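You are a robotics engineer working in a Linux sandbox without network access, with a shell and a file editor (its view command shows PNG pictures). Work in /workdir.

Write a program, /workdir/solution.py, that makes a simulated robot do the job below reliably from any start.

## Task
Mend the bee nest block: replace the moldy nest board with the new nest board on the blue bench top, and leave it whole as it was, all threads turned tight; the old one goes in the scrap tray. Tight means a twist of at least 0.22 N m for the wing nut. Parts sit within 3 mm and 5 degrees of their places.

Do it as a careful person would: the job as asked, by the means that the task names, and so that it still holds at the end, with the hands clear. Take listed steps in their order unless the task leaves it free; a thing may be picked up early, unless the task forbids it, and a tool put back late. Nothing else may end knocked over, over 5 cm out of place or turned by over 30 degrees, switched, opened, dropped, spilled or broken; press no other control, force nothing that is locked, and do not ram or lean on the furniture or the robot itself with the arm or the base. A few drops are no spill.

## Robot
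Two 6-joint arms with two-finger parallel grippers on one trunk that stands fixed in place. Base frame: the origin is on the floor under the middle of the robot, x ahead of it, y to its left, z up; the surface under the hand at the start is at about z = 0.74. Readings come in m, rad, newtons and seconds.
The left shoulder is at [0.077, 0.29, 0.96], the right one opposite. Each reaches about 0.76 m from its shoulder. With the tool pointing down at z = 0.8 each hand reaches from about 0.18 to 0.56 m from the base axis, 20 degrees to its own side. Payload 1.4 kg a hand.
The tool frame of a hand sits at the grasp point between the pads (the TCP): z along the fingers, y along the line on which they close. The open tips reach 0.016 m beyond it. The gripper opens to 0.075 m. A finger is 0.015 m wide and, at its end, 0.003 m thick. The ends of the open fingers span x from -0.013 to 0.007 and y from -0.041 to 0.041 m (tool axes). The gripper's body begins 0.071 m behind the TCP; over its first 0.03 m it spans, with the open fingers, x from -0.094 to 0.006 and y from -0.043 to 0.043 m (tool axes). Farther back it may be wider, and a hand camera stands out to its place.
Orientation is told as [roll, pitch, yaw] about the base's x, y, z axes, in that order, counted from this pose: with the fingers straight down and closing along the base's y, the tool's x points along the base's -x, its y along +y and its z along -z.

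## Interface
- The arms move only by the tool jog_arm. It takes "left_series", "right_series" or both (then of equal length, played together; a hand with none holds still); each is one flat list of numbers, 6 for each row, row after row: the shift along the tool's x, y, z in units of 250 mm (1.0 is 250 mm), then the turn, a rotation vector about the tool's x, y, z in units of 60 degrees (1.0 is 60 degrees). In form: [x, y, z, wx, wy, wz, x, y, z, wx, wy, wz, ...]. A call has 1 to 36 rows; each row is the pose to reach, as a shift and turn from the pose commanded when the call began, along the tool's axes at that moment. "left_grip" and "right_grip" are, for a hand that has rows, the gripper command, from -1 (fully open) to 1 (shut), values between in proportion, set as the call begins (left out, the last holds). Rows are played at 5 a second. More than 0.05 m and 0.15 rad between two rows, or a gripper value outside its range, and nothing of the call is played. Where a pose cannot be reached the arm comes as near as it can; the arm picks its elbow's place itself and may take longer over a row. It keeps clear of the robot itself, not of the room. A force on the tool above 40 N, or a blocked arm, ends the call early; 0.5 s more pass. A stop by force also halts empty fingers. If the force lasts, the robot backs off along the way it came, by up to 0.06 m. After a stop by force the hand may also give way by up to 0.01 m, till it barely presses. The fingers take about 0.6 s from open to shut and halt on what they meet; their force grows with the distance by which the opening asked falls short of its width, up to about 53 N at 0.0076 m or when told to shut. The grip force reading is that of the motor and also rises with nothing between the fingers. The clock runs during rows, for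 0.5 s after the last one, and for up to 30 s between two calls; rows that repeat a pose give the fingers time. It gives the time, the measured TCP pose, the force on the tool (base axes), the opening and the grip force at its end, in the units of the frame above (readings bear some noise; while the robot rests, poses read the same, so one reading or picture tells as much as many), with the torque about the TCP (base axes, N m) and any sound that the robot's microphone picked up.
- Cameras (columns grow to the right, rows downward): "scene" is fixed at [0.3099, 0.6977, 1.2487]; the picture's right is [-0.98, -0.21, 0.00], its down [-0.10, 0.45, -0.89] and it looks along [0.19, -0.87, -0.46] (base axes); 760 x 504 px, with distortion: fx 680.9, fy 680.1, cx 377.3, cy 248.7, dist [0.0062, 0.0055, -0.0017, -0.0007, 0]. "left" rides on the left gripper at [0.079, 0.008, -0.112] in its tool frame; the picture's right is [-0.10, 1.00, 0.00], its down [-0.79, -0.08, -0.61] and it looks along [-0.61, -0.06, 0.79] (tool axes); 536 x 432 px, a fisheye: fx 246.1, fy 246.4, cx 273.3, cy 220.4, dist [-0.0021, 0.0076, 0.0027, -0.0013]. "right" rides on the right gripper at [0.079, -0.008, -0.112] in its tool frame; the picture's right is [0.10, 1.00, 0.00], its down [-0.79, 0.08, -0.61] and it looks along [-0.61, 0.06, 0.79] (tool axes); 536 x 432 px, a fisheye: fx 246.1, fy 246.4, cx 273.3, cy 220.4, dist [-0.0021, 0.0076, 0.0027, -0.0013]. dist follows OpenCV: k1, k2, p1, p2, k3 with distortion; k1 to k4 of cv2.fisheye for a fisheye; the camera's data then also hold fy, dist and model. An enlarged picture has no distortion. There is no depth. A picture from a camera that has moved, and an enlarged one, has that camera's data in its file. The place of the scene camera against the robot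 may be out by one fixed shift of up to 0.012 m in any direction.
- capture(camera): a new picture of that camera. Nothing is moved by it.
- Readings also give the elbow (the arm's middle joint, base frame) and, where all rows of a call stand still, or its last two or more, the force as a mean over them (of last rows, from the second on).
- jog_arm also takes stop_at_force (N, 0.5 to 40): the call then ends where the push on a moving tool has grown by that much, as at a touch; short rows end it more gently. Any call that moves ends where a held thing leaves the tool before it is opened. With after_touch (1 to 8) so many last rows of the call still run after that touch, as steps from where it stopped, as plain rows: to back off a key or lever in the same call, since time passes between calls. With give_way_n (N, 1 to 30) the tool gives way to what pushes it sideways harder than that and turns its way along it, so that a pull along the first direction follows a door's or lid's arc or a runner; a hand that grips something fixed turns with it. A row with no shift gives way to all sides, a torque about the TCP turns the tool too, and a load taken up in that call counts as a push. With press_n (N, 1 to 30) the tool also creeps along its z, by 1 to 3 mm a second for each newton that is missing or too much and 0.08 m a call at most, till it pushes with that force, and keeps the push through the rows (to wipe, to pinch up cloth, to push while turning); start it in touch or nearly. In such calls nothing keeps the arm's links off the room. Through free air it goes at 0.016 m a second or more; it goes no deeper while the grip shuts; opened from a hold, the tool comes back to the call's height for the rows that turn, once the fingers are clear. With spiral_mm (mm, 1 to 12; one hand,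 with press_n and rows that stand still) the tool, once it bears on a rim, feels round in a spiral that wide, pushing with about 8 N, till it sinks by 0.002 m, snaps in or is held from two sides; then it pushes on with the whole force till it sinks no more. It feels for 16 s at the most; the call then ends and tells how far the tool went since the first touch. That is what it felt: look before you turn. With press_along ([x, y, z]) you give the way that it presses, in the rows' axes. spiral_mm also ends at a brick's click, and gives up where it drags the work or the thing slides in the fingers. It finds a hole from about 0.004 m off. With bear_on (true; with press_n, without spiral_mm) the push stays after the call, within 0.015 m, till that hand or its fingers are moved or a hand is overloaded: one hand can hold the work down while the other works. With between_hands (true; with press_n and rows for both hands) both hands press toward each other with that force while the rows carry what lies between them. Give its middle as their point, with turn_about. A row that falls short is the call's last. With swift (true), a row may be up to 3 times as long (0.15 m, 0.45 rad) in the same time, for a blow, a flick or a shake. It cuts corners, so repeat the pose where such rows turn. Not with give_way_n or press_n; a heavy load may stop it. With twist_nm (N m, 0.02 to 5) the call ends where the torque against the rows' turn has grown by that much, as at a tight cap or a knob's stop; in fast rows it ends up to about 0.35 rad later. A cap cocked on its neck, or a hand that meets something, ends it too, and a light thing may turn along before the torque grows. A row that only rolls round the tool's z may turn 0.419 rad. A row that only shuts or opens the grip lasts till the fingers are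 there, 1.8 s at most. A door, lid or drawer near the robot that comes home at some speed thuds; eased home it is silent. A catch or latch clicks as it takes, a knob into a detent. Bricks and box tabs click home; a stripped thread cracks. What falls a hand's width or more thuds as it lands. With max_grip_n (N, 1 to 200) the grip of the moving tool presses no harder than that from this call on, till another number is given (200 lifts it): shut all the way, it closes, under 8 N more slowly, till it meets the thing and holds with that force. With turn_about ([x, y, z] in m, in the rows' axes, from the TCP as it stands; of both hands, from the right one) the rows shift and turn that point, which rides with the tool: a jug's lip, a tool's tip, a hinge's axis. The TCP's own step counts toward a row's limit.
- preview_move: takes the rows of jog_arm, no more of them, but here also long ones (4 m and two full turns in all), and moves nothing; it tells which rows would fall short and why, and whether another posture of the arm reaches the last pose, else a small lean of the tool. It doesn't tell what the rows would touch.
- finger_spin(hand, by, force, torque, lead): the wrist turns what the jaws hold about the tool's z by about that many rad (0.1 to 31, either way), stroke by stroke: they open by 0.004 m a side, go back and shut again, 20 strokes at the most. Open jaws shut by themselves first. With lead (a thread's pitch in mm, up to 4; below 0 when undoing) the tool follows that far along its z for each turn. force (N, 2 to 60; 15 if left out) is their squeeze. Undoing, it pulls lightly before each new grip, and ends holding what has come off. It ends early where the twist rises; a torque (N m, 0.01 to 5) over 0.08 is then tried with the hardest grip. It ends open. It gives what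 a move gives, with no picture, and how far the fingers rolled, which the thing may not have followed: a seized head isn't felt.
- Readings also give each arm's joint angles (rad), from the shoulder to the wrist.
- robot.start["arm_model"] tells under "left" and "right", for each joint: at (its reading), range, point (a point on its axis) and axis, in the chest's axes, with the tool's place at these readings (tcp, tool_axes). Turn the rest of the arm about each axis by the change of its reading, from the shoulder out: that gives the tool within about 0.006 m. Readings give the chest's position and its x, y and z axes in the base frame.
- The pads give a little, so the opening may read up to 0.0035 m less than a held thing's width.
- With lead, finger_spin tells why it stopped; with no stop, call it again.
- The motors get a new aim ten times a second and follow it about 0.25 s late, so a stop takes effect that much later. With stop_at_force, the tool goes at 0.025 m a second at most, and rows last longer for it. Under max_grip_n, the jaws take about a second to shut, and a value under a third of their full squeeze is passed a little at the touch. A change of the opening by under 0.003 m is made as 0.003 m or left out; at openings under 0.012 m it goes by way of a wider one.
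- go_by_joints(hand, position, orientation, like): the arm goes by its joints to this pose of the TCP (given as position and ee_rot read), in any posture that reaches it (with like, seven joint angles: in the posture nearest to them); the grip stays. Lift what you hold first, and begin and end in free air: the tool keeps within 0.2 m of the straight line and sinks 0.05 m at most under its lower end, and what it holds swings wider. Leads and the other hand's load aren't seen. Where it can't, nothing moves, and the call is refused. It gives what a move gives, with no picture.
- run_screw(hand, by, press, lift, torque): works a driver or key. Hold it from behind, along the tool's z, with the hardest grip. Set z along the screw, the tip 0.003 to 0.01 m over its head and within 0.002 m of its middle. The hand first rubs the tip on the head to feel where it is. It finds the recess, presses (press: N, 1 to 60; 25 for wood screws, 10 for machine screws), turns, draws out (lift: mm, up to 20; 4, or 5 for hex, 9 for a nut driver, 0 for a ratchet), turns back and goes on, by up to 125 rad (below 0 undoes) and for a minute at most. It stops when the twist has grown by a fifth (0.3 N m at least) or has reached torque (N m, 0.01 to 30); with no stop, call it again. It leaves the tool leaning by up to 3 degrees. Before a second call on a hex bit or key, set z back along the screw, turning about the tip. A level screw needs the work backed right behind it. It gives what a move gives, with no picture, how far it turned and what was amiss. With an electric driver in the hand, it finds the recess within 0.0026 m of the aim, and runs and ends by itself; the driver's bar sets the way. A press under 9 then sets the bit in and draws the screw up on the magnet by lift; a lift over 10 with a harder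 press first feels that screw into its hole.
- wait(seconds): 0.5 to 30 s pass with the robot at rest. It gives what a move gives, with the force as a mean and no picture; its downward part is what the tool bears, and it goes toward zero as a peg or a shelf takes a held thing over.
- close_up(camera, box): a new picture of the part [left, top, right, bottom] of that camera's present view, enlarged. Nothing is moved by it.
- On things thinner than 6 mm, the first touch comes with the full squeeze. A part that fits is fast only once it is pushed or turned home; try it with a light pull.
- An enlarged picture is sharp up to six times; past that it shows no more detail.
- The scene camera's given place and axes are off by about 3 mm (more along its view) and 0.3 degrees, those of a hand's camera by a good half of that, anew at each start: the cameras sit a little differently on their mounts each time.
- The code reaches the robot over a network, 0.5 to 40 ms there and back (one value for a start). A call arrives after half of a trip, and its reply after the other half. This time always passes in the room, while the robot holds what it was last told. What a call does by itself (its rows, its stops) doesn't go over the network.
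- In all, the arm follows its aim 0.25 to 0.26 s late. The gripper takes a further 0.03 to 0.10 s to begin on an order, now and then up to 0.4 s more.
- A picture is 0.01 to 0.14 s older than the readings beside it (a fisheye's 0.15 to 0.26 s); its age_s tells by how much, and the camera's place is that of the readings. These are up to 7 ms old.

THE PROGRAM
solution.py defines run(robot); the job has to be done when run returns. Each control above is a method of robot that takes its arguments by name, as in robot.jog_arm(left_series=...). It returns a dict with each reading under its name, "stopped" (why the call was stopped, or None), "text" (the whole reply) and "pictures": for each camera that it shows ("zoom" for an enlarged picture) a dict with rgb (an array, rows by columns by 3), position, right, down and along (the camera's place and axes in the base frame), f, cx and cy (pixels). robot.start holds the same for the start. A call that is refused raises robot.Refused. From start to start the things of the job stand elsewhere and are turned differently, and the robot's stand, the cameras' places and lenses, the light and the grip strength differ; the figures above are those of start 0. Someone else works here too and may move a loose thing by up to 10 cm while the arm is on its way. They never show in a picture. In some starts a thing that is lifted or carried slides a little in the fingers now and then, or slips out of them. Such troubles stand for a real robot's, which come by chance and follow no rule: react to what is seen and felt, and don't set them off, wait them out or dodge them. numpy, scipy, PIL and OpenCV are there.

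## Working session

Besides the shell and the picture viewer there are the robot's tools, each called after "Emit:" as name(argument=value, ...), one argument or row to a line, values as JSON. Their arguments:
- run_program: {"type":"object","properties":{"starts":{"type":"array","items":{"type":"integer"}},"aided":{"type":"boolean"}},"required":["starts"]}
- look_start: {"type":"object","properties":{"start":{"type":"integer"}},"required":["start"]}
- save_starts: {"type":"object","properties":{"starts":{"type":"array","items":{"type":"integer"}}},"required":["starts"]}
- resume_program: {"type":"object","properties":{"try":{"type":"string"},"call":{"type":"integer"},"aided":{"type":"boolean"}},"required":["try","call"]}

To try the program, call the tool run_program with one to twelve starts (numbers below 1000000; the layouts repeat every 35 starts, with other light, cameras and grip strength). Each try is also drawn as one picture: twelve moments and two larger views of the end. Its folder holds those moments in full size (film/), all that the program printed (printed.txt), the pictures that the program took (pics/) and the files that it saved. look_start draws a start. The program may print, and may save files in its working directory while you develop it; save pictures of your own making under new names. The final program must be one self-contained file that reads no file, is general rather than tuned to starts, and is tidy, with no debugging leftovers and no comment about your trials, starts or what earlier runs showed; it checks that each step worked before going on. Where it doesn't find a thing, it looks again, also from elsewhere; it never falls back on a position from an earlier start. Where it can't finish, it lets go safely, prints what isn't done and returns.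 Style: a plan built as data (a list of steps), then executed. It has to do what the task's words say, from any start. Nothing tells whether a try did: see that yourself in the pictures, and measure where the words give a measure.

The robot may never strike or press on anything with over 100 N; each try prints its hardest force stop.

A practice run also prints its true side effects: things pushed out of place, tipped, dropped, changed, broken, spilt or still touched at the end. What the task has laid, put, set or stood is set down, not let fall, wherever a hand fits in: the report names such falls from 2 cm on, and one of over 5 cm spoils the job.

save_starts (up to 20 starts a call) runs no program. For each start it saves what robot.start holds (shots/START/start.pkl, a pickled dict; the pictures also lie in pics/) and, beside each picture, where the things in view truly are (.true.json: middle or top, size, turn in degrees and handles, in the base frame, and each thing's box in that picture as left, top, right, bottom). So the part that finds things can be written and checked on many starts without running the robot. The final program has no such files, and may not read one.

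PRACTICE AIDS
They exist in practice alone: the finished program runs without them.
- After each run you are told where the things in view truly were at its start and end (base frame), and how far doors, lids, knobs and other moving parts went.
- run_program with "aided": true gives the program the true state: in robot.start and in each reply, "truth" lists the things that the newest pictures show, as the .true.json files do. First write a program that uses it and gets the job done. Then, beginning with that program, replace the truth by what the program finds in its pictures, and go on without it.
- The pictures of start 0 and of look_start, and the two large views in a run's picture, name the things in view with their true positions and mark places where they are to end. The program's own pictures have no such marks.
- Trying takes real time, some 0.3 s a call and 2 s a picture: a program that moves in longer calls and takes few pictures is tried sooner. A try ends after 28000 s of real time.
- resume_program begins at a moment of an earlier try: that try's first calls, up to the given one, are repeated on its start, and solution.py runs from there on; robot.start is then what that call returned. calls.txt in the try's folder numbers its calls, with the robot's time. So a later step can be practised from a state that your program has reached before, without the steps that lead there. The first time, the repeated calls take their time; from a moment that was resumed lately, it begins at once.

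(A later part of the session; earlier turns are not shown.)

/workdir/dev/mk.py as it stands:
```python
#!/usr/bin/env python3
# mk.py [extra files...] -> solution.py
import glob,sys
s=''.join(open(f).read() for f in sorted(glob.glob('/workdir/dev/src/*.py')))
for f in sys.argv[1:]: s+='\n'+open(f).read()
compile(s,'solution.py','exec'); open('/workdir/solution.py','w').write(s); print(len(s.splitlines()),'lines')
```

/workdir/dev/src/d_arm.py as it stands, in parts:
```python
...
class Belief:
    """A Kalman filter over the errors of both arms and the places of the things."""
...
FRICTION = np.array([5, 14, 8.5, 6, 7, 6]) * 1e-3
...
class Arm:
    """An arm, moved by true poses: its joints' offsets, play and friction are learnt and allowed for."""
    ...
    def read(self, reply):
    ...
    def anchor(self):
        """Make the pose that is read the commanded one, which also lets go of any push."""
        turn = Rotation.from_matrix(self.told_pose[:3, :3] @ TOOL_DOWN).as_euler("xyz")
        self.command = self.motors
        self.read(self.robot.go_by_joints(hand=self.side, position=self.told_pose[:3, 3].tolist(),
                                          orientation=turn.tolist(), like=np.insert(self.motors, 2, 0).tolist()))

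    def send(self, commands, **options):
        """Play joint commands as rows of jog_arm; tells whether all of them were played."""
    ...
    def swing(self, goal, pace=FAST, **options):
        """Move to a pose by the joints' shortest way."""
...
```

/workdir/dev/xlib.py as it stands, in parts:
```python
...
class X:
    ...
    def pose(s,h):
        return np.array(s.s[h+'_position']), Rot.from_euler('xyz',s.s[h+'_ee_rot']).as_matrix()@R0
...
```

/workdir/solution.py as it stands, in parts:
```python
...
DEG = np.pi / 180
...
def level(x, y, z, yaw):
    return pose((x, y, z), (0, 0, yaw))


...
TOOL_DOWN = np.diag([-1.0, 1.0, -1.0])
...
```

Emit:
run_program(
  starts=[1,8],
  aided=true,
)

```text
start 1: the program ran to its end; ended at 502 s after 269 calls; force stops 0; side effects: none; picture: runs/011_start1/film.png
truly, at the start (base frame, m): nest board middle [0.405, 0.085, 0.769], turned -30.0 degrees; nest board middle [0.405, 0.085, 0.784], turned -30.0 degrees; nest board middle [0.375, 0.272, 0.747], turned 116.0 degrees; nest board middle [0.405, 0.085, 0.814], turned -30.0 degrees; nest board middle [0.405, 0.085, 0.829], turned -30.0 degrees; roof board middle [0.405, 0.085, 0.845], turned -30.0 degrees; wing nut middle [0.376, 0.035, 0.862], turned -30.0 degrees; wing nut middle [0.434, 0.135, 0.862], turned -30.0 degrees; moldy nest board middle [0.405, 0.085, 0.799], turned -30.0 degrees; scrap tray top [0.394, -0.133, 0.744], turned -94.0 degrees; scrap tray middle [0.394, -0.133, 0.751], turned -94.0 degrees; nest block foot middle [0.405, 0.085, 0.804], turned -30.0 degrees; escape cone middle [0.27, -0.35, 0.766], turned -90.0 degrees; escape cone middle [0.27, -0.42, 0.766], turned -90.0 degrees; short batten middle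 [0.457, -0.377, 0.749], turned 0.0 degrees; frame feeder middle [0.5, 0.583, 0.795], turned -90.0 degrees
truly, at the end (base frame, m): nest board middle [0.396, 0.089, 0.769], turned -25.0 degrees; nest board middle [0.396, 0.089, 0.784], turned -25.0 degrees; nest board middle [0.375, 0.272, 0.747], turned 116.0 degrees; nest board middle [0.396, 0.089, 0.814], turned -25.0 degrees; nest board middle [0.396, 0.089, 0.829], turned -25.0 degrees; roof board middle [0.396, 0.089, 0.845], turned -25.0 degrees; wing nut middle [0.371, 0.036, 0.862], turned -25.0 degrees; wing nut middle [0.42, 0.141, 0.862], turned -153.0 degrees; moldy nest board middle [0.396, 0.089, 0.799], turned -25.0 degrees; scrap tray top [0.394, -0.133, 0.744], turned -94.0 degrees; nest block foot middle [0.396, 0.089, 0.804], turned -25.0 degrees; escape cone middle [0.27, -0.42, 0.766], turned -90.0 degrees; escape cone middle [0.27, -0.35, 0.766], turned -90.0 degrees; scrap tray middle [0.394, -0.133, 0.751], turned -94.0 degrees; leaflet middle [0.735, 0.166, 0.873], turned -81.0 degrees; short batten middle [0.457, -0.43, 0.749], turned 0.0 degrees
2.4  34.8  34.   -8.5   0.2 -27.6] None []
    TRUE  [([0.396, 0.088, 0.804], -25.0, 0), ([0.42, 0.141, 0.862], -139.0, 0)]
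tight 9 19.0 T 0.13 F [ 1.3 -0.6  8.9] w 0.0115 e [  2.3  34.8  33.6  -7.6   0.4 -22.7] None []
    TRUE  [([0.396, 0.088, 0.804], -25.0, 0), ([0.42, 0.141, 0.862], -139.0, 0)]
tight 10 21.0 T 0.07 F [ 1.6 -0.3  9.9] w 0.0115 e [  1.6  35.2  32.6  -5.9  -1.6 -23.1] None []
    TRUE  [([0.396, 0.088, 0.804], -25.0, 0), ([0.42, 0.141, 0.862], -139.0, 0)]
tight 11 22.8 T 0.12 F [0.1 0.2 8.9] w 0.0115 e [ -4.3  35.7  31.3  -4.4   0.1 -23.7] None []
    TRUE  [([0.396, 0.088, 0.804], -25.0, 0), ([0.42, 0.141, 0.862], -140.0, 0)]
tight 12 24.6 T 0.12 F [ 0.2 -0.1  8.3] w 0.0115 e [  3.6  34.8  32.5  -5.9   1.3 -28.1] None []
    TRUE  [([0.396, 0.088, 0.804], -25.0, 0), ([0.42, 0.141, 0.862], -140.0, 0)]
tight 13 26.6 T 0.18 F [ 0.1 -0.9  7.9] w 0.0115 e [  3.5  35.8  31.   -3.9   1.1 -27.1] None []
    TRUE  [([0.396, 0.088, 0.804], -25.0, 0), ([0.42, 0.141, 0.862], -140.0, 0)]
tight 14 28.3 T 0.19 F [ 0.4 -0.3  7.5] w 0.0115 e [  3.7  35.8  30.7  -4.1   0.1 -31.8] None []
    TRUE  [([0.396, 0.088, 0.804], -25.0, 0), ([0.42, 0.141, 0.862], -142.0, 0)]
tight 15 30.3 T 0.21 F [ 2.1 -1.7  8.9] w 0.0115 e [  2.9  36.2  30.7  -3.6  -2.3 -32.5] None []
    TRUE  [([0.396, 0.088, 0.804], -25.0, 0), ([0.42, 0.141, 0.862], -143.0, 0)]
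tight 16 32.1 T 0.19 F [-0.7  1.1  8.4] w 0.0115 e [  3.4  35.5  31.2  -4.7  -2.6 -37. ] None []
    TRUE  [([0.396, 0.088, 0.804], -25.0, 0), ([0.42, 0.141, 0.862], -145.0, 0)]
tight 17 34.0 T 0.2 F [ 1.  -0.5  9.2] w 0.0115 e [  3.4  35.6  31.6  -5.   -3.  -38. ] None []
    TRUE  [([0.396, 0.088, 0.804], -25.0, 0), ([0.42, 0.141, 0.862], -147.0, 0)]
tight 18 36.2 T 0.23 F [-0.4 -0.7  7.7] w 0.0115 e [  3.4  34.9  32.2  -5.3  -2.  -34.1] None []
    TRUE  [([0.396, 0.088, 0.804], -25.0, 0), ([0.42, 0.141, 0.862], -148.0, 0)]
tight 19 37.9 T 0.21 F [ 0.8 -0.3  8.6] w 0.0115 e [  4.5  35.7  30.9  -3.9  -1.2 -37.9] None []
    TRUE  [([0.396, 0.088, 0.804], -25.0, 0), ([0.42, 0.141, 0.862], -150.0, 0)]
tight 20 39.9 T 0.27 F [-0.8 -1.2  8.2] w 0.0115 e [  4.2  35.8  30.7  -3.8  -1.4 -38.2] None []
    TRUE  [([0.396, 0.088, 0.804], -25.0, 0), ([0.42, 0.141, 0.862], -152.0, 0)]
tight 21 41.7 T 0.26 F [2.2 0.  9.5] w 0.0115 e [  3.4  35.5  31.8  -4.8  -4.6 -42.9] None []
    TRUE  [([0.396, 0.088, 0.804], -25.0, 0), ([0.42, 0.141, 0.862], -153.0, 0)]
  look q 0.70 n 397 s 2 moved [ 0.7 -0.8 -0.5] at [392.9  90.   65.7]

start 8: the program ran to its end; ended at 501 s after 284 calls; force stops 0; side effects: none; picture: runs/011_start8/film.png
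truly, at the start (base frame, m): nest board middle [0.405, 0.035, 0.769], turned -30.0 degrees; nest board middle [0.405, 0.035, 0.784], turned -30.0 degrees; nest board middle [0.349, 0.294, 0.747], turned 95.0 degrees; nest board middle [0.405, 0.035, 0.814], turned -30.0 degrees; nest board middle [0.405, 0.035, 0.829], turned -30.0 degrees; roof board middle [0.405, 0.035, 0.845], turned -30.0 degrees; wing nut middle [0.376, -0.015, 0.862], turned -30.0 degrees; wing nut middle [0.434, 0.085, 0.862], turned -30.0 degrees; moldy nest board middle [0.405, 0.035, 0.799], turned -30.0 degrees; scrap tray top [0.439, -0.235, 0.744], turned -97.0 degrees; nest block foot middle [0.405, 0.035, 0.804], turned -30.0 degrees; scrap tray middle [0.439, -0.235, 0.751], turned -97.0 degrees; escape cone middle [0.27, -0.4, 0.766], turned -90.0 degrees; short batten middle [0.457, -0.427, 0.749], turned 0.0 degrees; escape cone middle [0.27, -0.47, 0.766], turned -90.0 degrees; short batten middle [0.457, -0.48, 0.749], turned 0.0 degrees
truly, at the end (base frame, m): nest board middle [0.395, 0.041, 0.769], turned -23.0 degrees; nest board middle [0.395, 0.041, 0.784], turned -23.0 degrees; nest board middle [0.349, 0.294, 0.747], turned 95.0 degrees; nest board middle [0.395, 0.041, 0.814], turned -23.0 degrees; nest board middle [0.395, 0.041, 0.829], turned -23.0 degrees; roof board middle [0.395, 0.041, 0.845], turned -23.0 degrees; wing nut middle [0.372, -0.012, 0.862], turned -23.0 degrees; wing nut middle [0.418, 0.095, 0.862], turned -172.0 degrees; moldy nest board middle [0.395, 0.041, 0.799], turned -23.0 degrees; scrap tray top [0.439, -0.235, 0.744], turned -97.0 degrees; nest block foot middle [0.395, 0.041, 0.804], turned -23.0 degrees; escape cone middle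 [0.27, -0.4, 0.766], turned -90.0 degrees; escape cone middle [0.27, -0.47, 0.766], turned -90.0 degrees; leaflet middle [0.702, 0.027, 0.873], turned -85.0 degrees; scrap tray middle [0.439, -0.235, 0.751], turned -97.0 degrees; short batten middle [0.457, -0.427, 0.749], turned 0.0 degrees
  58.6  24.3 -10.3   1.2 -19.1] None []
    TRUE  [([0.395, 0.04, 0.804], -23.0, 0), ([0.417, 0.094, 0.862], -156.0, 0)]
tight 9 19.0 T 0.07 F [-0.6  0.5 10.8] w 0.0115 e [  6.2  59.3  23.2  -8.7   1.4 -17.4] None []
    TRUE  [([0.395, 0.04, 0.804], -23.0, 0), ([0.417, 0.094, 0.862], -156.0, 0)]
tight 10 21.0 T 0.13 F [-1.1  1.7  9.5] w 0.0115 e [  5.   58.3  24.4 -10.   -1.  -19.5] None []
    TRUE  [([0.395, 0.04, 0.804], -23.0, 0), ([0.417, 0.094, 0.862], -156.0, 0)]
tight 11 22.9 T 0.15 F [-2.   0.8  9.2] w 0.0115 e [  5.4  57.4  25.8 -11.3   0.2 -20.9] None []
    TRUE  [([0.395, 0.04, 0.804], -23.0, 0), ([0.417, 0.094, 0.862], -156.0, 0)]
tight 12 24.8 T 0.12 F [-0.6  0.6 10. ] w 0.0115 e [  4.5  57.8  24.9 -10.2  -3.5 -23.5] None []
    TRUE  [([0.395, 0.04, 0.804], -23.0, 0), ([0.417, 0.094, 0.862], -158.0, 0)]
tight 13 26.6 T 0.16 F [-3.2  0.6  9.4] w 0.0115 e [  5.4  57.1  25.9 -11.5  -2.6 -26.5] None []
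    TRUE  [([0.395, 0.04, 0.804], -23.0, 0), ([0.417, 0.094, 0.862], -159.0, 0)]
tight 14 28.7 T 0.17 F [ 2.  -1.3  6.9] w 0.0115 e [  5.6  30.1  26.2 -11.3  -1.2 -23.9] None []
    TRUE  [([0.395, 0.04, 0.804], -23.0, 0), ([0.417, 0.094, 0.862], -161.0, 0)]
tight 15 30.5 T 0.2 F [ 1.9 -0.2  8.2] w 0.0115 e [  5.4  33.1  36.6  -6.5  -2.3 -26.6] None []
    TRUE  [([0.395, 0.04, 0.804], -23.0, 0), ([0.417, 0.094, 0.862], -162.0, 0)]
tight 16 32.4 T 0.19 F [-3.1  0.7  9.2] w 0.0115 e [  6.3  54.6  29.8 -14.7  -1.1 -27.9] None []
    TRUE  [([0.395, 0.04, 0.804], -23.0, 0), ([0.417, 0.094, 0.862], -164.0, 0)]
tight 17 34.2 T 0.18 F [-0.1 -1.3  7.5] w 0.0115 e [  6.5  34.2  34.9  -4.8  -2.1 -31. ] None []
    TRUE  [([0.395, 0.04, 0.804], -23.0, 0), ([0.417, 0.094, 0.862], -165.0, 0)]
tight 18 36.2 T 0.25 F [-2.6  1.3  9.4] w 0.0115 e [  6.3  57.2  25.7 -10.5  -1.9 -31.1] None []
    TRUE  [([0.395, 0.04, 0.804], -23.0, 0), ([0.417, 0.094, 0.862], -167.0, 0)]
tight 19 38.1 T 0.23 F [ 1.9 -1.1  8.7] w 0.0115 e [  6.8  31.4  24.1  -8.5  -1.5 -32.2] None []
    TRUE  [([0.395, 0.04, 0.804], -23.0, 0), ([0.417, 0.094, 0.862], -169.0, 0)]
tight 20 40.0 T 0.21 F [ 2.7 -0.7  7.3] w 0.0115 e [  6.   33.2  21.3  -6.1  -4.  -34.7] None []
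    TRUE  [([0.395, 0.04, 0.804], -23.0, 0), ([0.417, 0.094, 0.862], -171.0, 0)]
tight 21 42.0 T 0.26 F [-2.6  1.1  9.1] w 0.0115 e [  5.9  57.   26.  -10.7  -4.2 -35.8] None []
    TRUE  [([0.395, 0.04, 0.804], -23.0, 0), ([0.417, 0.094, 0.862], -172.0, 0)]
  look q 0.77 n 399 s 1 moved [0.1 1.2 2.8] at [402.6  39.6  66.9]
```

```bash
cd /workdir; sed -n '1,/^tight 8/p' runs/011_start1/printed.txt | cut -c1-210
```

```text
anchor 1.2999999999999998
mount 0.9018121667033758 [ 1.2 -1.3  0.3  0.7  1.   2.2]
  look q 0.69 n 412 s 1 moved [ -1.9   0.1 -14.4] at [403.1  85.1  59.2]
  look q 0.62 n 315 s 1 moved [-0.2  0.7  5.7] at [402.9  85.9  59.5]
offs [-1.   3.3 -2.1 13.7 19.6  4.5]
move [ 0.5  0.9  0.9 -7.4  1.9  0.4] 1.9 fr [ 4.5 11.   9.2  4.3  5.7  4.1] sag [ 0.2  1.4 -6.6 -1.   1.6 -0.4]
move [-1.  -2.9 -1.4 11.2 -2.8  2.2] 1.8 fr [ 3.9 11.   5.3  3.9  5.8  3.8] sag [-1.1  1.4  0.2 -2.  -1.3 -1.2]
move [ 0.1 -0.4  0.9  0.9  2.1 -0.5] 0.5 fr [ 3.7 10.8  6.4  3.8  5.4  3.4] sag [-0.5  1.  -2.3  2.7  0.2 -1.4]
move [-0.2  1.   0.5 -7.8  2.3  0.7] 0.5 fr [ 4.1 11.8  7.6  6.9  6.5  3.8] sag [ 0.4 -1.2  0.4 -4.2  2.4 -0.6]
move [ 0.1  0.1  0.5  6.9 -2.1  1.4] 0.6 fr [ 4.4 12.5  9.5  7.9  6.4  4.6] sag [-0.   0.5 -1.8 -1.6  2.5 -1.1]
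move [ 0.9 -0.6  0.9  1.8  0.   0.5] 0.9 fr [ 4.8 12.3  6.8  5.   6.4  4.9] sag [-1.   1.  -3.1  4.9  2.5 -1.7]
move [ 0.6  0.2 -0.4 -5.6 -0.4  2.7] 0.4 fr [ 4.7 14.7  9.6  8.3  6.7  4.9] sag [-3.  -4.4  2.9 -2.4  1.1 -1.8]
move [-0.6  0.   0.8 -3.3 -2.   1.8] 0.5 fr [ 4.7 14.6  9.4  7.7  7.2  5.5] sag [-3.  -8.3  6.1 -4.  -0.1 -0.6]
move [-0.6  1.7 -1.3 -1.3 -0.  -1.4] 1.6 fr [ 4.9 12.4  8.5  5.2  6.7  5.3] sag [-2.4 -6.4  3.7 -3.  -1.3 -0.9]
move [ 0.   0.5  0.3 -0.5  2.5 -1.8] 0.6 fr [ 4.6 12.   7.6  4.8  7.3  5.5] sag [-1.8 -5.5  1.8 -2.1  0.1 -1.3]
press 0 [ 0.1 -0.2 -0.6  2.9  4.   1. ] F [0.4 0.3 2.1] e [  4.4  10.7  11.6 -12.5  -4.    7.8] tau [-171.  -793.9 -544.2  -19.9   22.    -9.8]
press 5 [-0.3 -0.2  0.   2.   0.3  1.1] F [0.3 1.  8.2] e [  3.9  33.4  25.1 -13.2  29.4   7.4] tau [ -389.4 -3136.2 -1923.9    45.8  -205.3   -25.2]
press 10 [-0.1 -0.3  0.8  1.1 -0.7  1.2] F [ 0.7  1.  12.2] e [  2.9  55.7  39.5 -13.7  50.2   6.5] tau [ -477.  -4676.4 -2965.9    -5.3  -432.5    -6.1]
press 15 [-0.1 -0.2  1.6  1.8 -0.8  1.2] F [ 1.5  1.3 17.2] e [  3.2  79.8  51.  -11.5  53.6   6.7] tau [ -735.3 -6636.4 -4338.8  -130.9  -527.6     1.5]
press 0 [ 0.6 -0.4  0.6  3.9  3.1  1.2] F [-0.6  0.2  1.8] e [ 4.  12.9  7.9  3.2 -4.8  7.3] tau [  73.3 -686.4 -290.4   99.5  -87.7  -37. ]
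  look q 0.61 n 256 s 1 moved [-0.7 -0.5  3.6] at [402.2  85.4  59.7]
  look q 0.68 n 302 s 3 moved [ 0.1 -0.2 10.1] at [402.3  85.1  60.3]
  nut q 0.47 rise 0.44 dyaw 1
  look q 0.66 n 274 s 0 moved [-0.5  0.1 -2.2] at [401.8  85.2  60.2]
  nut q 0.54 rise -0.13 dyaw 1
0 w 0.0118 up -1.1 err [-0.3  0.6  1.1 -1.3  0.2  4.8] F [-0.7  0.5 -2.1] T -0.04 None
    TRUE  [([0.405, 0.085, 0.804], -30.0, 0), ([0.434, 0.135, 0.863], 66.0, 0)]
  look q 0.74 n 127 s 1 moved [-0.8 -0.1 -0.8] at [401.   85.1  60.1]
  nut q 0.55 rise 0.42 dyaw 0
1 w 0.0120 up 0.8 err [-0.7  0.3 -0.7  2.6 -5.8 14.7] F [-0.4 -1.6 -2.3] T -0.05 None
    TRUE  [([0.405, 0.085, 0.804], -30.0, 0), ([0.433, 0.135, 0.863], -115.0, 0)]
  look q 0.69 n 150 s 8 moved [ 0.7 -0.  -1.8] at [401.7  85.   60. ]
  nut q 0.54 rise 0.91 dyaw -1
2 w 0.0120 up 0.9 err [-0.6  0.4 -0.8  0.9 -4.1  0.9] F [ 0.8  0.  -2.4] T 0.0 None
    TRUE  [([0.405, 0.085, 0.804], -30.0, 0), ([0.433, 0.135, 0.864], 64.0, 0)]
  look q 0.69 n 148 s 1 moved [-0.5 -0.4 -0.1] at [401.2  84.6  60. ]
  nut q 0.57 rise 1.51 dyaw -3
3 w 0.0120 up 0.3 err [-1.   1.  -0.2 -1.9 -7.5  3.9] F [-2.2  0.4 -3.3] T -0.03 None
    TRUE  [([0.404, 0.085, 0.804], -29.0, 0), ([0.433, 0.136, 0.864], -117.0, 0)]
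  look q 0.67 n 150 s 7 moved [0.8 0.  2.3] at [402.   84.6  60.1]
  nut q 0.58 rise 1.91 dyaw -4
4 w 0.0120 up -0.2 err [-1.4  1.7  0.5 -3.6 -6.2  3.3] F [-1.8  0.6 -2.5] T -0.04 None
    TRUE  [([0.404, 0.085, 0.804], -29.0, 0), ([0.432, 0.136, 0.864], 58.0, 0)]
  look q 0.74 n 125 s 12 moved [-1.3  0.9  1. ] at [400.7  85.5  60.2]
  nut q 0.57 rise 2.29 dyaw -9
5 w 0.0120 up -0.0 err [-0.8  1.3  0.2 -1.6 -7.1  5. ] F [-0.8  0.1 -3. ] T -0.03 None
    TRUE  [([0.403, 0.085, 0.804], -29.0, 0), ([0.432, 0.136, 0.865], -126.0, 0)]
  look q 0.67 n 163 s 7 moved [ 0.2 -0.6  6.6] at [400.9  84.9  60.6]
  nut q 0.50 rise 2.61 dyaw -12
6 w 0.0120 up -0.1 err [-1.9  0.7  0.4 -3.6 -5.5  1. ] F [-0.1  0.2 -1.5] T -0.04 None
    TRUE  [([0.403, 0.086, 0.804], -29.0, 0), ([0.432, 0.136, 0.865], 52.0, 0)]
  look q 0.70 n 164 s 1 moved [-0.1  0.4  1. ] at [400.8  85.3  60.6]
  nut q 0.54 rise 3.32 dyaw -14
7 w 0.0120 up 0.5 err [-1.7  1.1 -0.3 -1.8 -2.9  8. ] F [-0.1  0.6 -1.7] T -0.05 None
    TRUE  [([0.403, 0.086, 0.804], -29.0, 0), ([0.431, 0.137, 0.866], -129.0, 0)]
  look q 0.65 n 161 s 2 moved [-0.3  0.3  2. ] at [400.6  85.6  60.7]
  nut q 0.55 rise 3.70 dyaw -16
8 w 0.0120 up 0.0 err [-0.4  1.8  0.  -5.3 -2.3  9.1] F [-2.   0.2 -2.6] T -0.06 None
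    TRUE  [([0.403, 0.086, 0.804], -29.0, 0), ([0.431, 0.137, 0.866], 50.0, 0)]
  look q 0.66 n 164 s 6 moved [ 0.2 -0.2  0.9] at [400.7  85.5  60.8]
  nut q 0.55 rise 4.50 dyaw -17
9 w 0.0120 up 0.9 err [ -1.2   3.1  -0.7 -11.4   1.5   6.2] F [ 0.2 -0.3 -4.4] T -0.06 None
    TRUE  [([0.402, 0.086, 0.804], -28.0, 0), ([0.429, 0.137, 0.867], -131.0, 0)]
  look q 0.63 n 166 s 3 moved [-1.1  0.7  7.4] at [399.7  86.2  61.2]
  nut q 0.53 rise 4.90 dyaw -18
10 w 0.0120 up 0.6 err [ -1.2   3.6  -0.4 -13.5  -2.2   4.2] F [ 0.6 -0.5 -2.9] T -0.04 None
    TRUE  [([0.4, 0.086, 0.804], -27.0, 0), ([0.426, 0.138, 0.867], 50.0, 0)]
  look q 0.71 n 168 s 27 moved [-2.5  0.4 27.1] at [397.2  86.6  62.8]
  nut q 0.54 rise 5.56 dyaw -17
11 w 0.0120 up -0.1 err [  0.5   4.8   0.1 -17.9   2.    1.6] F [-2.6  0.1 -4.5] T -0.07 None
    TRUE  [([0.397, 0.087, 0.804], -26.0, 0), ([0.423, 0.139, 0.868], -131.0, 0)]
  look q 0.75 n 153 s 21 moved [-3.   0.2 27.1] at [394.2  86.7  64.3]
  nut q 0.56 rise 5.97 dyaw -17
12 w 0.0120 up 5.4 err [-1.5  2.9 -5.3 -7.5  2.7  4.5] F [-0.5  0.4 -1. ] T -0.02 None
    TRUE  [([0.395, 0.087, 0.804], -25.0, 0), ([0.42, 0.139, 0.874], 49.0, 1)]
    TRUE lifted [([0.395, 0.087, 0.804], -25.0, 0), ([0.42, 0.139, 0.882], 49.0, 1)]
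lift 0.003906723851218779
  look q 0.73 n 89 s 7 moved [-1.3  0.5 24.5] at [392.9  87.3  65.7]
held q 0.5080419307709104 [  -0.4   -0.4   -0.    10.7  -14.6 -308.4] [ 0.9  0.2  0.9 12.4 10.4  5.5] vs rod [  -0.6   -3.5   21.8   12.6  -16.8 -301. ]
down 14.643361213371398 [ 1.6 -0.2 10. ]
    TRUE down [([0.395, 0.087, 0.804], -25.0, 0), ([0.422, 0.138, 0.878], 48.0, 1)]
0 w 0.0115 z 6.5 T 0.05 [0.03, -0.19, 0.05] None
    TRUE  [([0.395, 0.087, 0.804], -25.0, 0), ([0.42, 0.14, 0.868], -131.0, 0)]
  look q 0.74 n 94 s 1 moved [ 0.1  0.9 -2.7] at [393.1  88.1  65.6]
  nut q 0.55 rise 5.81 dyaw -17
1 w 0.0120 z 4.5 T 0.08 [-0.03, -0.03, 0.08] None
    TRUE  [([0.396, 0.087, 0.804], -25.0, 0), ([0.42, 0.14, 0.868], 51.0, 0)]
  look q 0.74 n 94 s 1 moved [-0.2 -0.2  0.6] at [392.9  87.9  65.6]
  nut q 0.57 rise 5.27 dyaw -15
2 w 0.0120 z 3.7 T 0.05 [-0.04, -0.03, 0.05] None
    TRUE  [([0.395, 0.087, 0.804], -24.0, 0), ([0.419, 0.14, 0.867], -126.0, 0)]
  look q 0.71 n 94 s 2 moved [-0.3  0.5  1.6] at [392.6  88.4  65.7]
  nut q 0.57 rise 4.77 dyaw -13
3 w 0.0120 z 3.7 T 0.06 [0.04, -0.02, 0.06] None
    TRUE  [([0.395, 0.087, 0.804], -24.0, 0), ([0.419, 0.14, 0.867], 55.0, 0)]
  look q 0.74 n 94 s 1 moved [-0.2  0.3  0.1] at [392.4  88.7  65.7]
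  nut q 0.58 rise 4.37 dyaw -12
4 w 0.0120 z 3.4 T 0.03 [0.0, 0.02, 0.03] None
    TRUE  [([0.395, 0.087, 0.804], -24.0, 0), ([0.419, 0.14, 0.866], -124.0, 0)]
  look q 0.74 n 90 s 0 moved [ 0.3 -0.  -0.2] at [392.7  88.7  65.7]
  nut q 0.56 rise 3.73 dyaw -11
5 w 0.0120 z 3.2 T 0.07 [0.02, -0.01, 0.07] None
    TRUE  [([0.395, 0.087, 0.804], -24.0, 0), ([0.419, 0.14, 0.866], 57.0, 0)]
  look q 0.74 n 94 s 1 moved [-0.2  0.2  1.6] at [392.5  88.9  65.8]
  nut q 0.54 rise 3.36 dyaw -9
6 w 0.0118 z 2.9 T 0.04 [-0.02, -0.06, 0.04] None
    TRUE  [([0.395, 0.087, 0.804], -25.0, 0), ([0.419, 0.14, 0.865], -124.0, 0)]
  look q 0.72 n 91 s 1 moved [0.6 1.  0. ] at [393.1  89.9  65.8]
  nut q 0.54 rise 2.85 dyaw -10
7 w 0.0120 z 2.0 T 0.04 [0.0, -0.03, 0.04] None
    TRUE  [([0.395, 0.087, 0.804], -25.0, 0), ([0.42, 0.14, 0.865], 57.0, 0)]
  look q 0.73 n 90 s 3 moved [-0.3 -0.5  4.8] at [392.8  89.4  66.1]
  nut q 0.52 rise 2.32 dyaw -9
8 w 0.0120 z 1.6 T 0.09 [-0.05, -0.02, 0.09] None
    TRUE  [([0.395, 0.088, 0.804], -24.0, 0), ([0.419, 0.14, 0.864], -123.0, 0)]
  look q 0.74 n 89 s 1 moved [ 0.1 -0.2 -4. ] at [392.9  89.3  65.8]
  nut q 0.52 rise 1.66 dyaw -9
9 w 0.0120 z 1.4 T 0.08 [0.07, 0.04, 0.08] None
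    TRUE  [([0.395, 0.088, 0.804], -25.0, 0), ([0.42, 0.14, 0.864], 58.0, 0)]
  look q 0.73 n 93 s 0 moved [-0.1  0.2 -2.1] at [392.8  89.4  65.7]
  nut q 0.52 rise 1.30 dyaw -8
10 w 0.0120 z -0.1 T 0.07 [-0.01, -0.08, 0.07] None
    TRUE  [([0.396, 0.088, 0.804], -25.0, 0), ([0.42, 0.14, 0.863], -122.0, 0)]
  look q 0.72 n 92 s 2 moved [ 0.1  0.2 -3.3] at [392.9  89.6  65.5]
  nut q 0.51 rise 0.67 dyaw -8
11 w 0.0120 z -1.0 T 0.06 [0.04, -0.03, 0.06] None
    TRUE  [([0.395, 0.088, 0.804], -24.0, 0), ([0.419, 0.141, 0.863], 60.0, 0)]
  look q 0.72 n 93 s 1 moved [-0.3  0.7  5.7] at [392.6  90.3  65.8]
  nut q 0.51 rise 0.26 dyaw -6
12 w 0.0120 z -0.1 T 0.08 [-0.01, 0.0, 0.08] None
    TRUE  [([0.395, 0.088, 0.804], -24.0, 0), ([0.419, 0.141, 0.862], -119.0, 0)]
  look q 0.74 n 89 s 1 moved [0.6 0.7 1.5] at [393.1  91.   65.9]
  nut q 0.60 rise -0.06 dyaw -5
13 w 0.0120 z 0.3 T 0.01 [-0.03, 0.01, -0.03] stopped in row 12 (left hand): the torque grew by the amount asked; the commanded pose is now the measured one
    TRUE  [([0.395, 0.088, 0.804], -24.0, 0), ([0.419, 0.141, 0.862], -130.0, 0)]
t: 464.1
left_position: [0.4176, 0.137, 0.8737]
left_ee_rot: [-0.026, -0.171, 0.55]
left_force: [-0.3, 0.0, 0.6]
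left_wrist_torque: [-0.03, 0.01, -0.03]
left_width: 0.012
left_gripper_force: 20.7
left_joint angles: [0.391, 0.504, 0.0, 1.6, 0.915, 1.693, 0.93]
left_elbow: [0.196, 0.2439, 1.1909]
righ
  look q 0.62 n 237 s 26 moved [-1.  -0.2 -2.9] at [392.2  90.7  65.8]
  nut q 0.55 rise 0.29 dyaw 18
tight 0 1.1 T 0.17 F [-0.2 -0.8 11.3] w 0.0118 e [ -5.4  54.5  36.1 -11.6   0.6 -22.2] None []
    TRUE  [([0.396, 0.088, 0.804], -25.0, 0), ([0.42, 0.141, 0.862], -131.0, 0)]
tight 1 3.0 T 0.11 F [ 0.6 -2.   8.9] w 0.0118 e [ -3.5  34.6  34.5  -9.5   4.5 -19.9] None []
    TRUE  [([0.396, 0.088, 0.804], -25.0, 0), ([0.42, 0.141, 0.862], -133.0, 0)]
tight 2 4.9 T 0.19 F [ 1.4 -1.9  9.3] w 0.0118 e [  3.8  34.8  34.5  -9.9   5.2 -21.9] None []
    TRUE  [([0.396, 0.088, 0.804], -25.0, 0), ([0.42, 0.141, 0.862], -134.0, 0)]
tight 3 6.7 T 0.13 F [ 1.6 -1.1  9.4] w 0.0118 e [  3.3  34.8  34.7 -10.8   3.3 -27.3] None []
    TRUE  [([0.396, 0.088, 0.804], -25.0, 0), ([0.42, 0.141, 0.862], -136.0, 0)]
tight 4 8.6 T 0.14 F [ 0.6 -1.   9.1] w 0.0118 e [  3.5  33.8  35.7 -11.9   3.5 -29.2] None []
    TRUE  [([0.396, 0.088, 0.804], -25.0, 0), ([0.42, 0.141, 0.862], -138.0, 0)]
tight 5 10.8 T 0.17 F [ 1.4 -1.2  9.6] w 0.0118 e [  3.5  35.3  33.4  -8.4   3.6 -23.8] None []
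    TRUE  [([0.396, 0.088, 0.804], -25.0, 0), ([0.42, 0.141, 0.862], -139.0, 0)]
tight 6 12.8 T 0.13 F [ 2.3 -0.1  9.8] w 0.0118 e [  3.7  34.7  34.3  -9.2   3.1 -24.6] None []
    TRUE  [([0.396, 0.088, 0.804], -25.0, 0), ([0.42, 0.141, 0.862], -139.0, 0)]
tight 7 14.8 T 0.16 F [ 1.4 -0.6  7.9] w 0.0118 e [  2.8  35.2  33.3  -7.7   1.  -24.3] None []
    TRUE  [([0.396, 0.088, 0.804], -25.0, 0), ([0.42, 0.141, 0.862], -139.0, 0)]
tight 8 16.7 T 0.15 F [ 1.9 -0.7  9.8] w 0.0115 e [  2.4  34.8  34.   -8.5   0.2 -27.6] None []
```

```bash
cd /workdir/dev; tail -8 ../runs/011_start1/calls.txt; cat > x2.py <<'E'
np.set_printoptions(precision=1,suppress=True,linewidth=200)
PINCH=np.array([0,0,0.012])
def hand_at(T,height,lean,tip=None):
    return T@pose((0,0,height),(0,-lean,0))@pose(turn=TOOL_DOWN)@pose(-PINCH)
def run(robot):
    import pickle
    B=Belief(); A=Arm(robot,'left',B); R=Arm(robot,'right',B)
    R.anchor(); R.swing(hand_at(level(.2,-.42,1.0,-30*DEG),0,0)); A.anchor()
    A.swing(hand_at(level(.4,.06,.93,60*DEG),0,8*DEG),rest=2); L=[]; q0=A.motors.copy()
    def go(c,n=1,rest=1,tag=''):
        A.send(np.vstack([np.linspace(A.command,c,n+1)[1:]]+[c]*rest)); A.read(A.reply); L.append((tag,c.copy(),A.motors.copy(),A.force,A.torque))
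    for s in list(np.arange(0,2.6,.15))+list(np.arange(2.6,-2.6,-.15))+list(np.arange(-2.6,2,.15)): go(q0+s*FRICTION,tag='stair')
    A.read(robot.wait(seconds=3)); L.append(('wait',A.command,A.motors.copy(),A.force,A.torque))
    rng=np.random.default_rng(0)
    for n in (1,4,10):
        for k in range(20):
            go(A.motors+rng.choice([-1,1],6)*(FRICTION+rng.choice([.002,.005,.015,.04])),n,rest=2,tag=f'n{n}')
    pickle.dump(L,open('log.pkl','wb'))
E
python3 mk.py x2.py
```

```text
262 494.1 s jog_arm
263 495.2 s jog_arm
264 496.4 s jog_arm
265 497.5 s jog_arm
266 498.6 s jog_arm
267 499.6 s jog_arm
268 502.1 s jog_arm
269 502.1 s close_up
673 lines
```

Emit:
run_program(
  starts=[1,8,13],
)

```text
start 1: the program ran to its end; ended at 207 s after 149 calls; force stops 0; side effects: none; picture: runs/012_start1/film.png
truly, at the start (base frame, m): nest board middle [0.405, 0.085, 0.769], turned -30.0 degrees; nest board middle [0.405, 0.085, 0.784], turned -30.0 degrees; nest board middle [0.375, 0.272, 0.747], turned 116.0 degrees; nest board middle [0.405, 0.085, 0.814], turned -30.0 degrees; nest board middle [0.405, 0.085, 0.829], turned -30.0 degrees; roof board middle [0.405, 0.085, 0.845], turned -30.0 degrees; wing nut middle [0.376, 0.035, 0.862], turned -30.0 degrees; wing nut middle [0.434, 0.135, 0.862], turned -30.0 degrees; moldy nest board middle [0.405, 0.085, 0.799], turned -30.0 degrees; scrap tray top [0.394, -0.133, 0.744], turned -94.0 degrees; scrap tray middle [0.394, -0.133, 0.751], turned -94.0 degrees; nest block foot middle [0.405, 0.085, 0.804], turned -30.0 degrees; escape cone middle [0.27, -0.35, 0.766], turned -90.0 degrees; escape cone middle [0.27, -0.42, 0.766], turned -90.0 degrees; short batten middle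 [0.457, -0.377, 0.749], turned 0.0 degrees; frame feeder middle [0.5, 0.583, 0.795], turned -90.0 degrees
truly, at the end (base frame, m): nest board middle [0.405, 0.085, 0.769], turned -30.0 degrees; nest board middle [0.405, 0.085, 0.784], turned -30.0 degrees; nest board middle [0.375, 0.272, 0.747], turned 116.0 degrees; nest board middle [0.405, 0.085, 0.814], turned -30.0 degrees; nest board middle [0.405, 0.085, 0.829], turned -30.0 degrees; roof board middle [0.405, 0.085, 0.845], turned -30.0 degrees; wing nut middle [0.376, 0.035, 0.862], turned -30.0 degrees; wing nut middle [0.434, 0.135, 0.862], turned -30.0 degrees; moldy nest board middle [0.405, 0.085, 0.799], turned -30.0 degrees; scrap tray top [0.394, -0.133, 0.744], turned -94.0 degrees; scrap tray middle [0.394, -0.133, 0.751], turned -94.0 degrees; nest block foot middle [0.405, 0.085, 0.804], turned -30.0 degrees; escape cone middle [0.27, -0.42, 0.766], turned -90.0 degrees; escape cone middle [0.27, -0.35, 0.766], turned -90.0 degrees; short batten middle [0.457, -0.43, 0.749], turned 0.0 degrees; short batten middle [0.457, -0.377, 0.749], turned 0.0 degrees

start 8: the program ran to its end; ended at 203 s after 149 calls; force stops 0; side effects: none; picture: runs/012_start8/film.png
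truly, at the start (base frame, m): nest board middle [0.405, 0.035, 0.769], turned -30.0 degrees; nest board middle [0.405, 0.035, 0.784], turned -30.0 degrees; nest board middle [0.349, 0.294, 0.747], turned 95.0 degrees; nest board middle [0.405, 0.035, 0.814], turned -30.0 degrees; nest board middle [0.405, 0.035, 0.829], turned -30.0 degrees; roof board middle [0.405, 0.035, 0.845], turned -30.0 degrees; wing nut middle [0.376, -0.015, 0.862], turned -30.0 degrees; wing nut middle [0.434, 0.085, 0.862], turned -30.0 degrees; moldy nest board middle [0.405, 0.035, 0.799], turned -30.0 degrees; scrap tray top [0.439, -0.235, 0.744], turned -97.0 degrees; nest block foot middle [0.405, 0.035, 0.804], turned -30.0 degrees; scrap tray middle [0.439, -0.235, 0.751], turned -97.0 degrees; escape cone middle [0.27, -0.4, 0.766], turned -90.0 degrees; short batten middle [0.457, -0.427, 0.749], turned 0.0 degrees; escape cone middle [0.27, -0.47, 0.766], turned -90.0 degrees; short batten middle [0.457, -0.48, 0.749], turned 0.0 degrees
truly, at the end (base frame, m): nest board middle [0.405, 0.035, 0.769], turned -30.0 degrees; nest board middle [0.405, 0.035, 0.784], turned -30.0 degrees; nest board middle [0.349, 0.294, 0.747], turned 95.0 degrees; nest board middle [0.405, 0.035, 0.814], turned -30.0 degrees; nest board middle [0.405, 0.035, 0.829], turned -30.0 degrees; roof board middle [0.405, 0.035, 0.845], turned -30.0 degrees; wing nut middle [0.376, -0.015, 0.862], turned -30.0 degrees; wing nut middle [0.434, 0.085, 0.862], turned -30.0 degrees; moldy nest board middle [0.405, 0.035, 0.799], turned -30.0 degrees; scrap tray top [0.439, -0.235, 0.744], turned -97.0 degrees; nest block foot middle [0.405, 0.035, 0.804], turned -30.0 degrees; scrap tray middle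 [0.439, -0.235, 0.751], turned -97.0 degrees; escape cone middle [0.27, -0.4, 0.766], turned -90.0 degrees; escape cone middle [0.27, -0.47, 0.766], turned -90.0 degrees; short batten middle [0.457, -0.427, 0.749], turned 0.0 degrees; short batten middle [0.457, -0.48, 0.749], turned 0.0 degrees

start 13: the program ran to its end; ended at 207 s after 149 calls; force stops 0; side effects: none; picture: runs/012_start13/film.png
truly, at the start (base frame, m): nest board middle [0.405, 0.085, 0.769], turned -30.0 degrees; nest board middle [0.405, 0.085, 0.784], turned -30.0 degrees; nest board middle [0.441, 0.246, 0.747], turned -96.0 degrees; nest board middle [0.405, 0.085, 0.814], turned -30.0 degrees; nest board middle [0.405, 0.085, 0.829], turned -30.0 degrees; roof board middle [0.405, 0.085, 0.845], turned -30.0 degrees; wing nut middle [0.376, 0.035, 0.862], turned -30.0 degrees; wing nut middle [0.434, 0.135, 0.862], turned -30.0 degrees; moldy nest board middle [0.405, 0.085, 0.799], turned -30.0 degrees; scrap tray top [0.366, -0.144, 0.744], turned -73.0 degrees; scrap tray middle [0.366, -0.144, 0.751], turned -73.0 degrees; nest block foot middle [0.405, 0.085, 0.804], turned -30.0 degrees; escape cone middle [0.27, -0.35, 0.766], turned -90.0 degrees; escape cone middle [0.27, -0.42, 0.766], turned -90.0 degrees; short batten middle [0.457, -0.377, 0.749], turned 0.0 degrees
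truly, at the end (base frame, m): nest board middle [0.405, 0.085, 0.769], turned -30.0 degrees; nest board middle [0.405, 0.085, 0.784], turned -30.0 degrees; nest board middle [0.441, 0.246, 0.747], turned -96.0 degrees; nest board middle [0.405, 0.085, 0.814], turned -30.0 degrees; nest board middle [0.405, 0.085, 0.829], turned -30.0 degrees; roof board middle [0.405, 0.085, 0.845], turned -30.0 degrees; wing nut middle [0.376, 0.035, 0.862], turned -30.0 degrees; wing nut middle [0.434, 0.135, 0.862], turned -30.0 degrees; moldy nest board middle [0.405, 0.085, 0.799], turned -30.0 degrees; scrap tray top [0.366, -0.144, 0.744], turned -73.0 degrees; scrap tray middle [0.366, -0.144, 0.751], turned -73.0 degrees; nest block foot middle [0.405, 0.085, 0.804], turned -30.0 degrees; escape cone middle [0.27, -0.42, 0.766], turned -90.0 degrees; escape cone middle [0.27, -0.35, 0.766], turned -90.0 degrees; short batten middle [0.457, -0.43, 0.749], turned 0.0 degrees; short batten middle [0.457, -0.377, 0.749], turned 0.0 degrees
```

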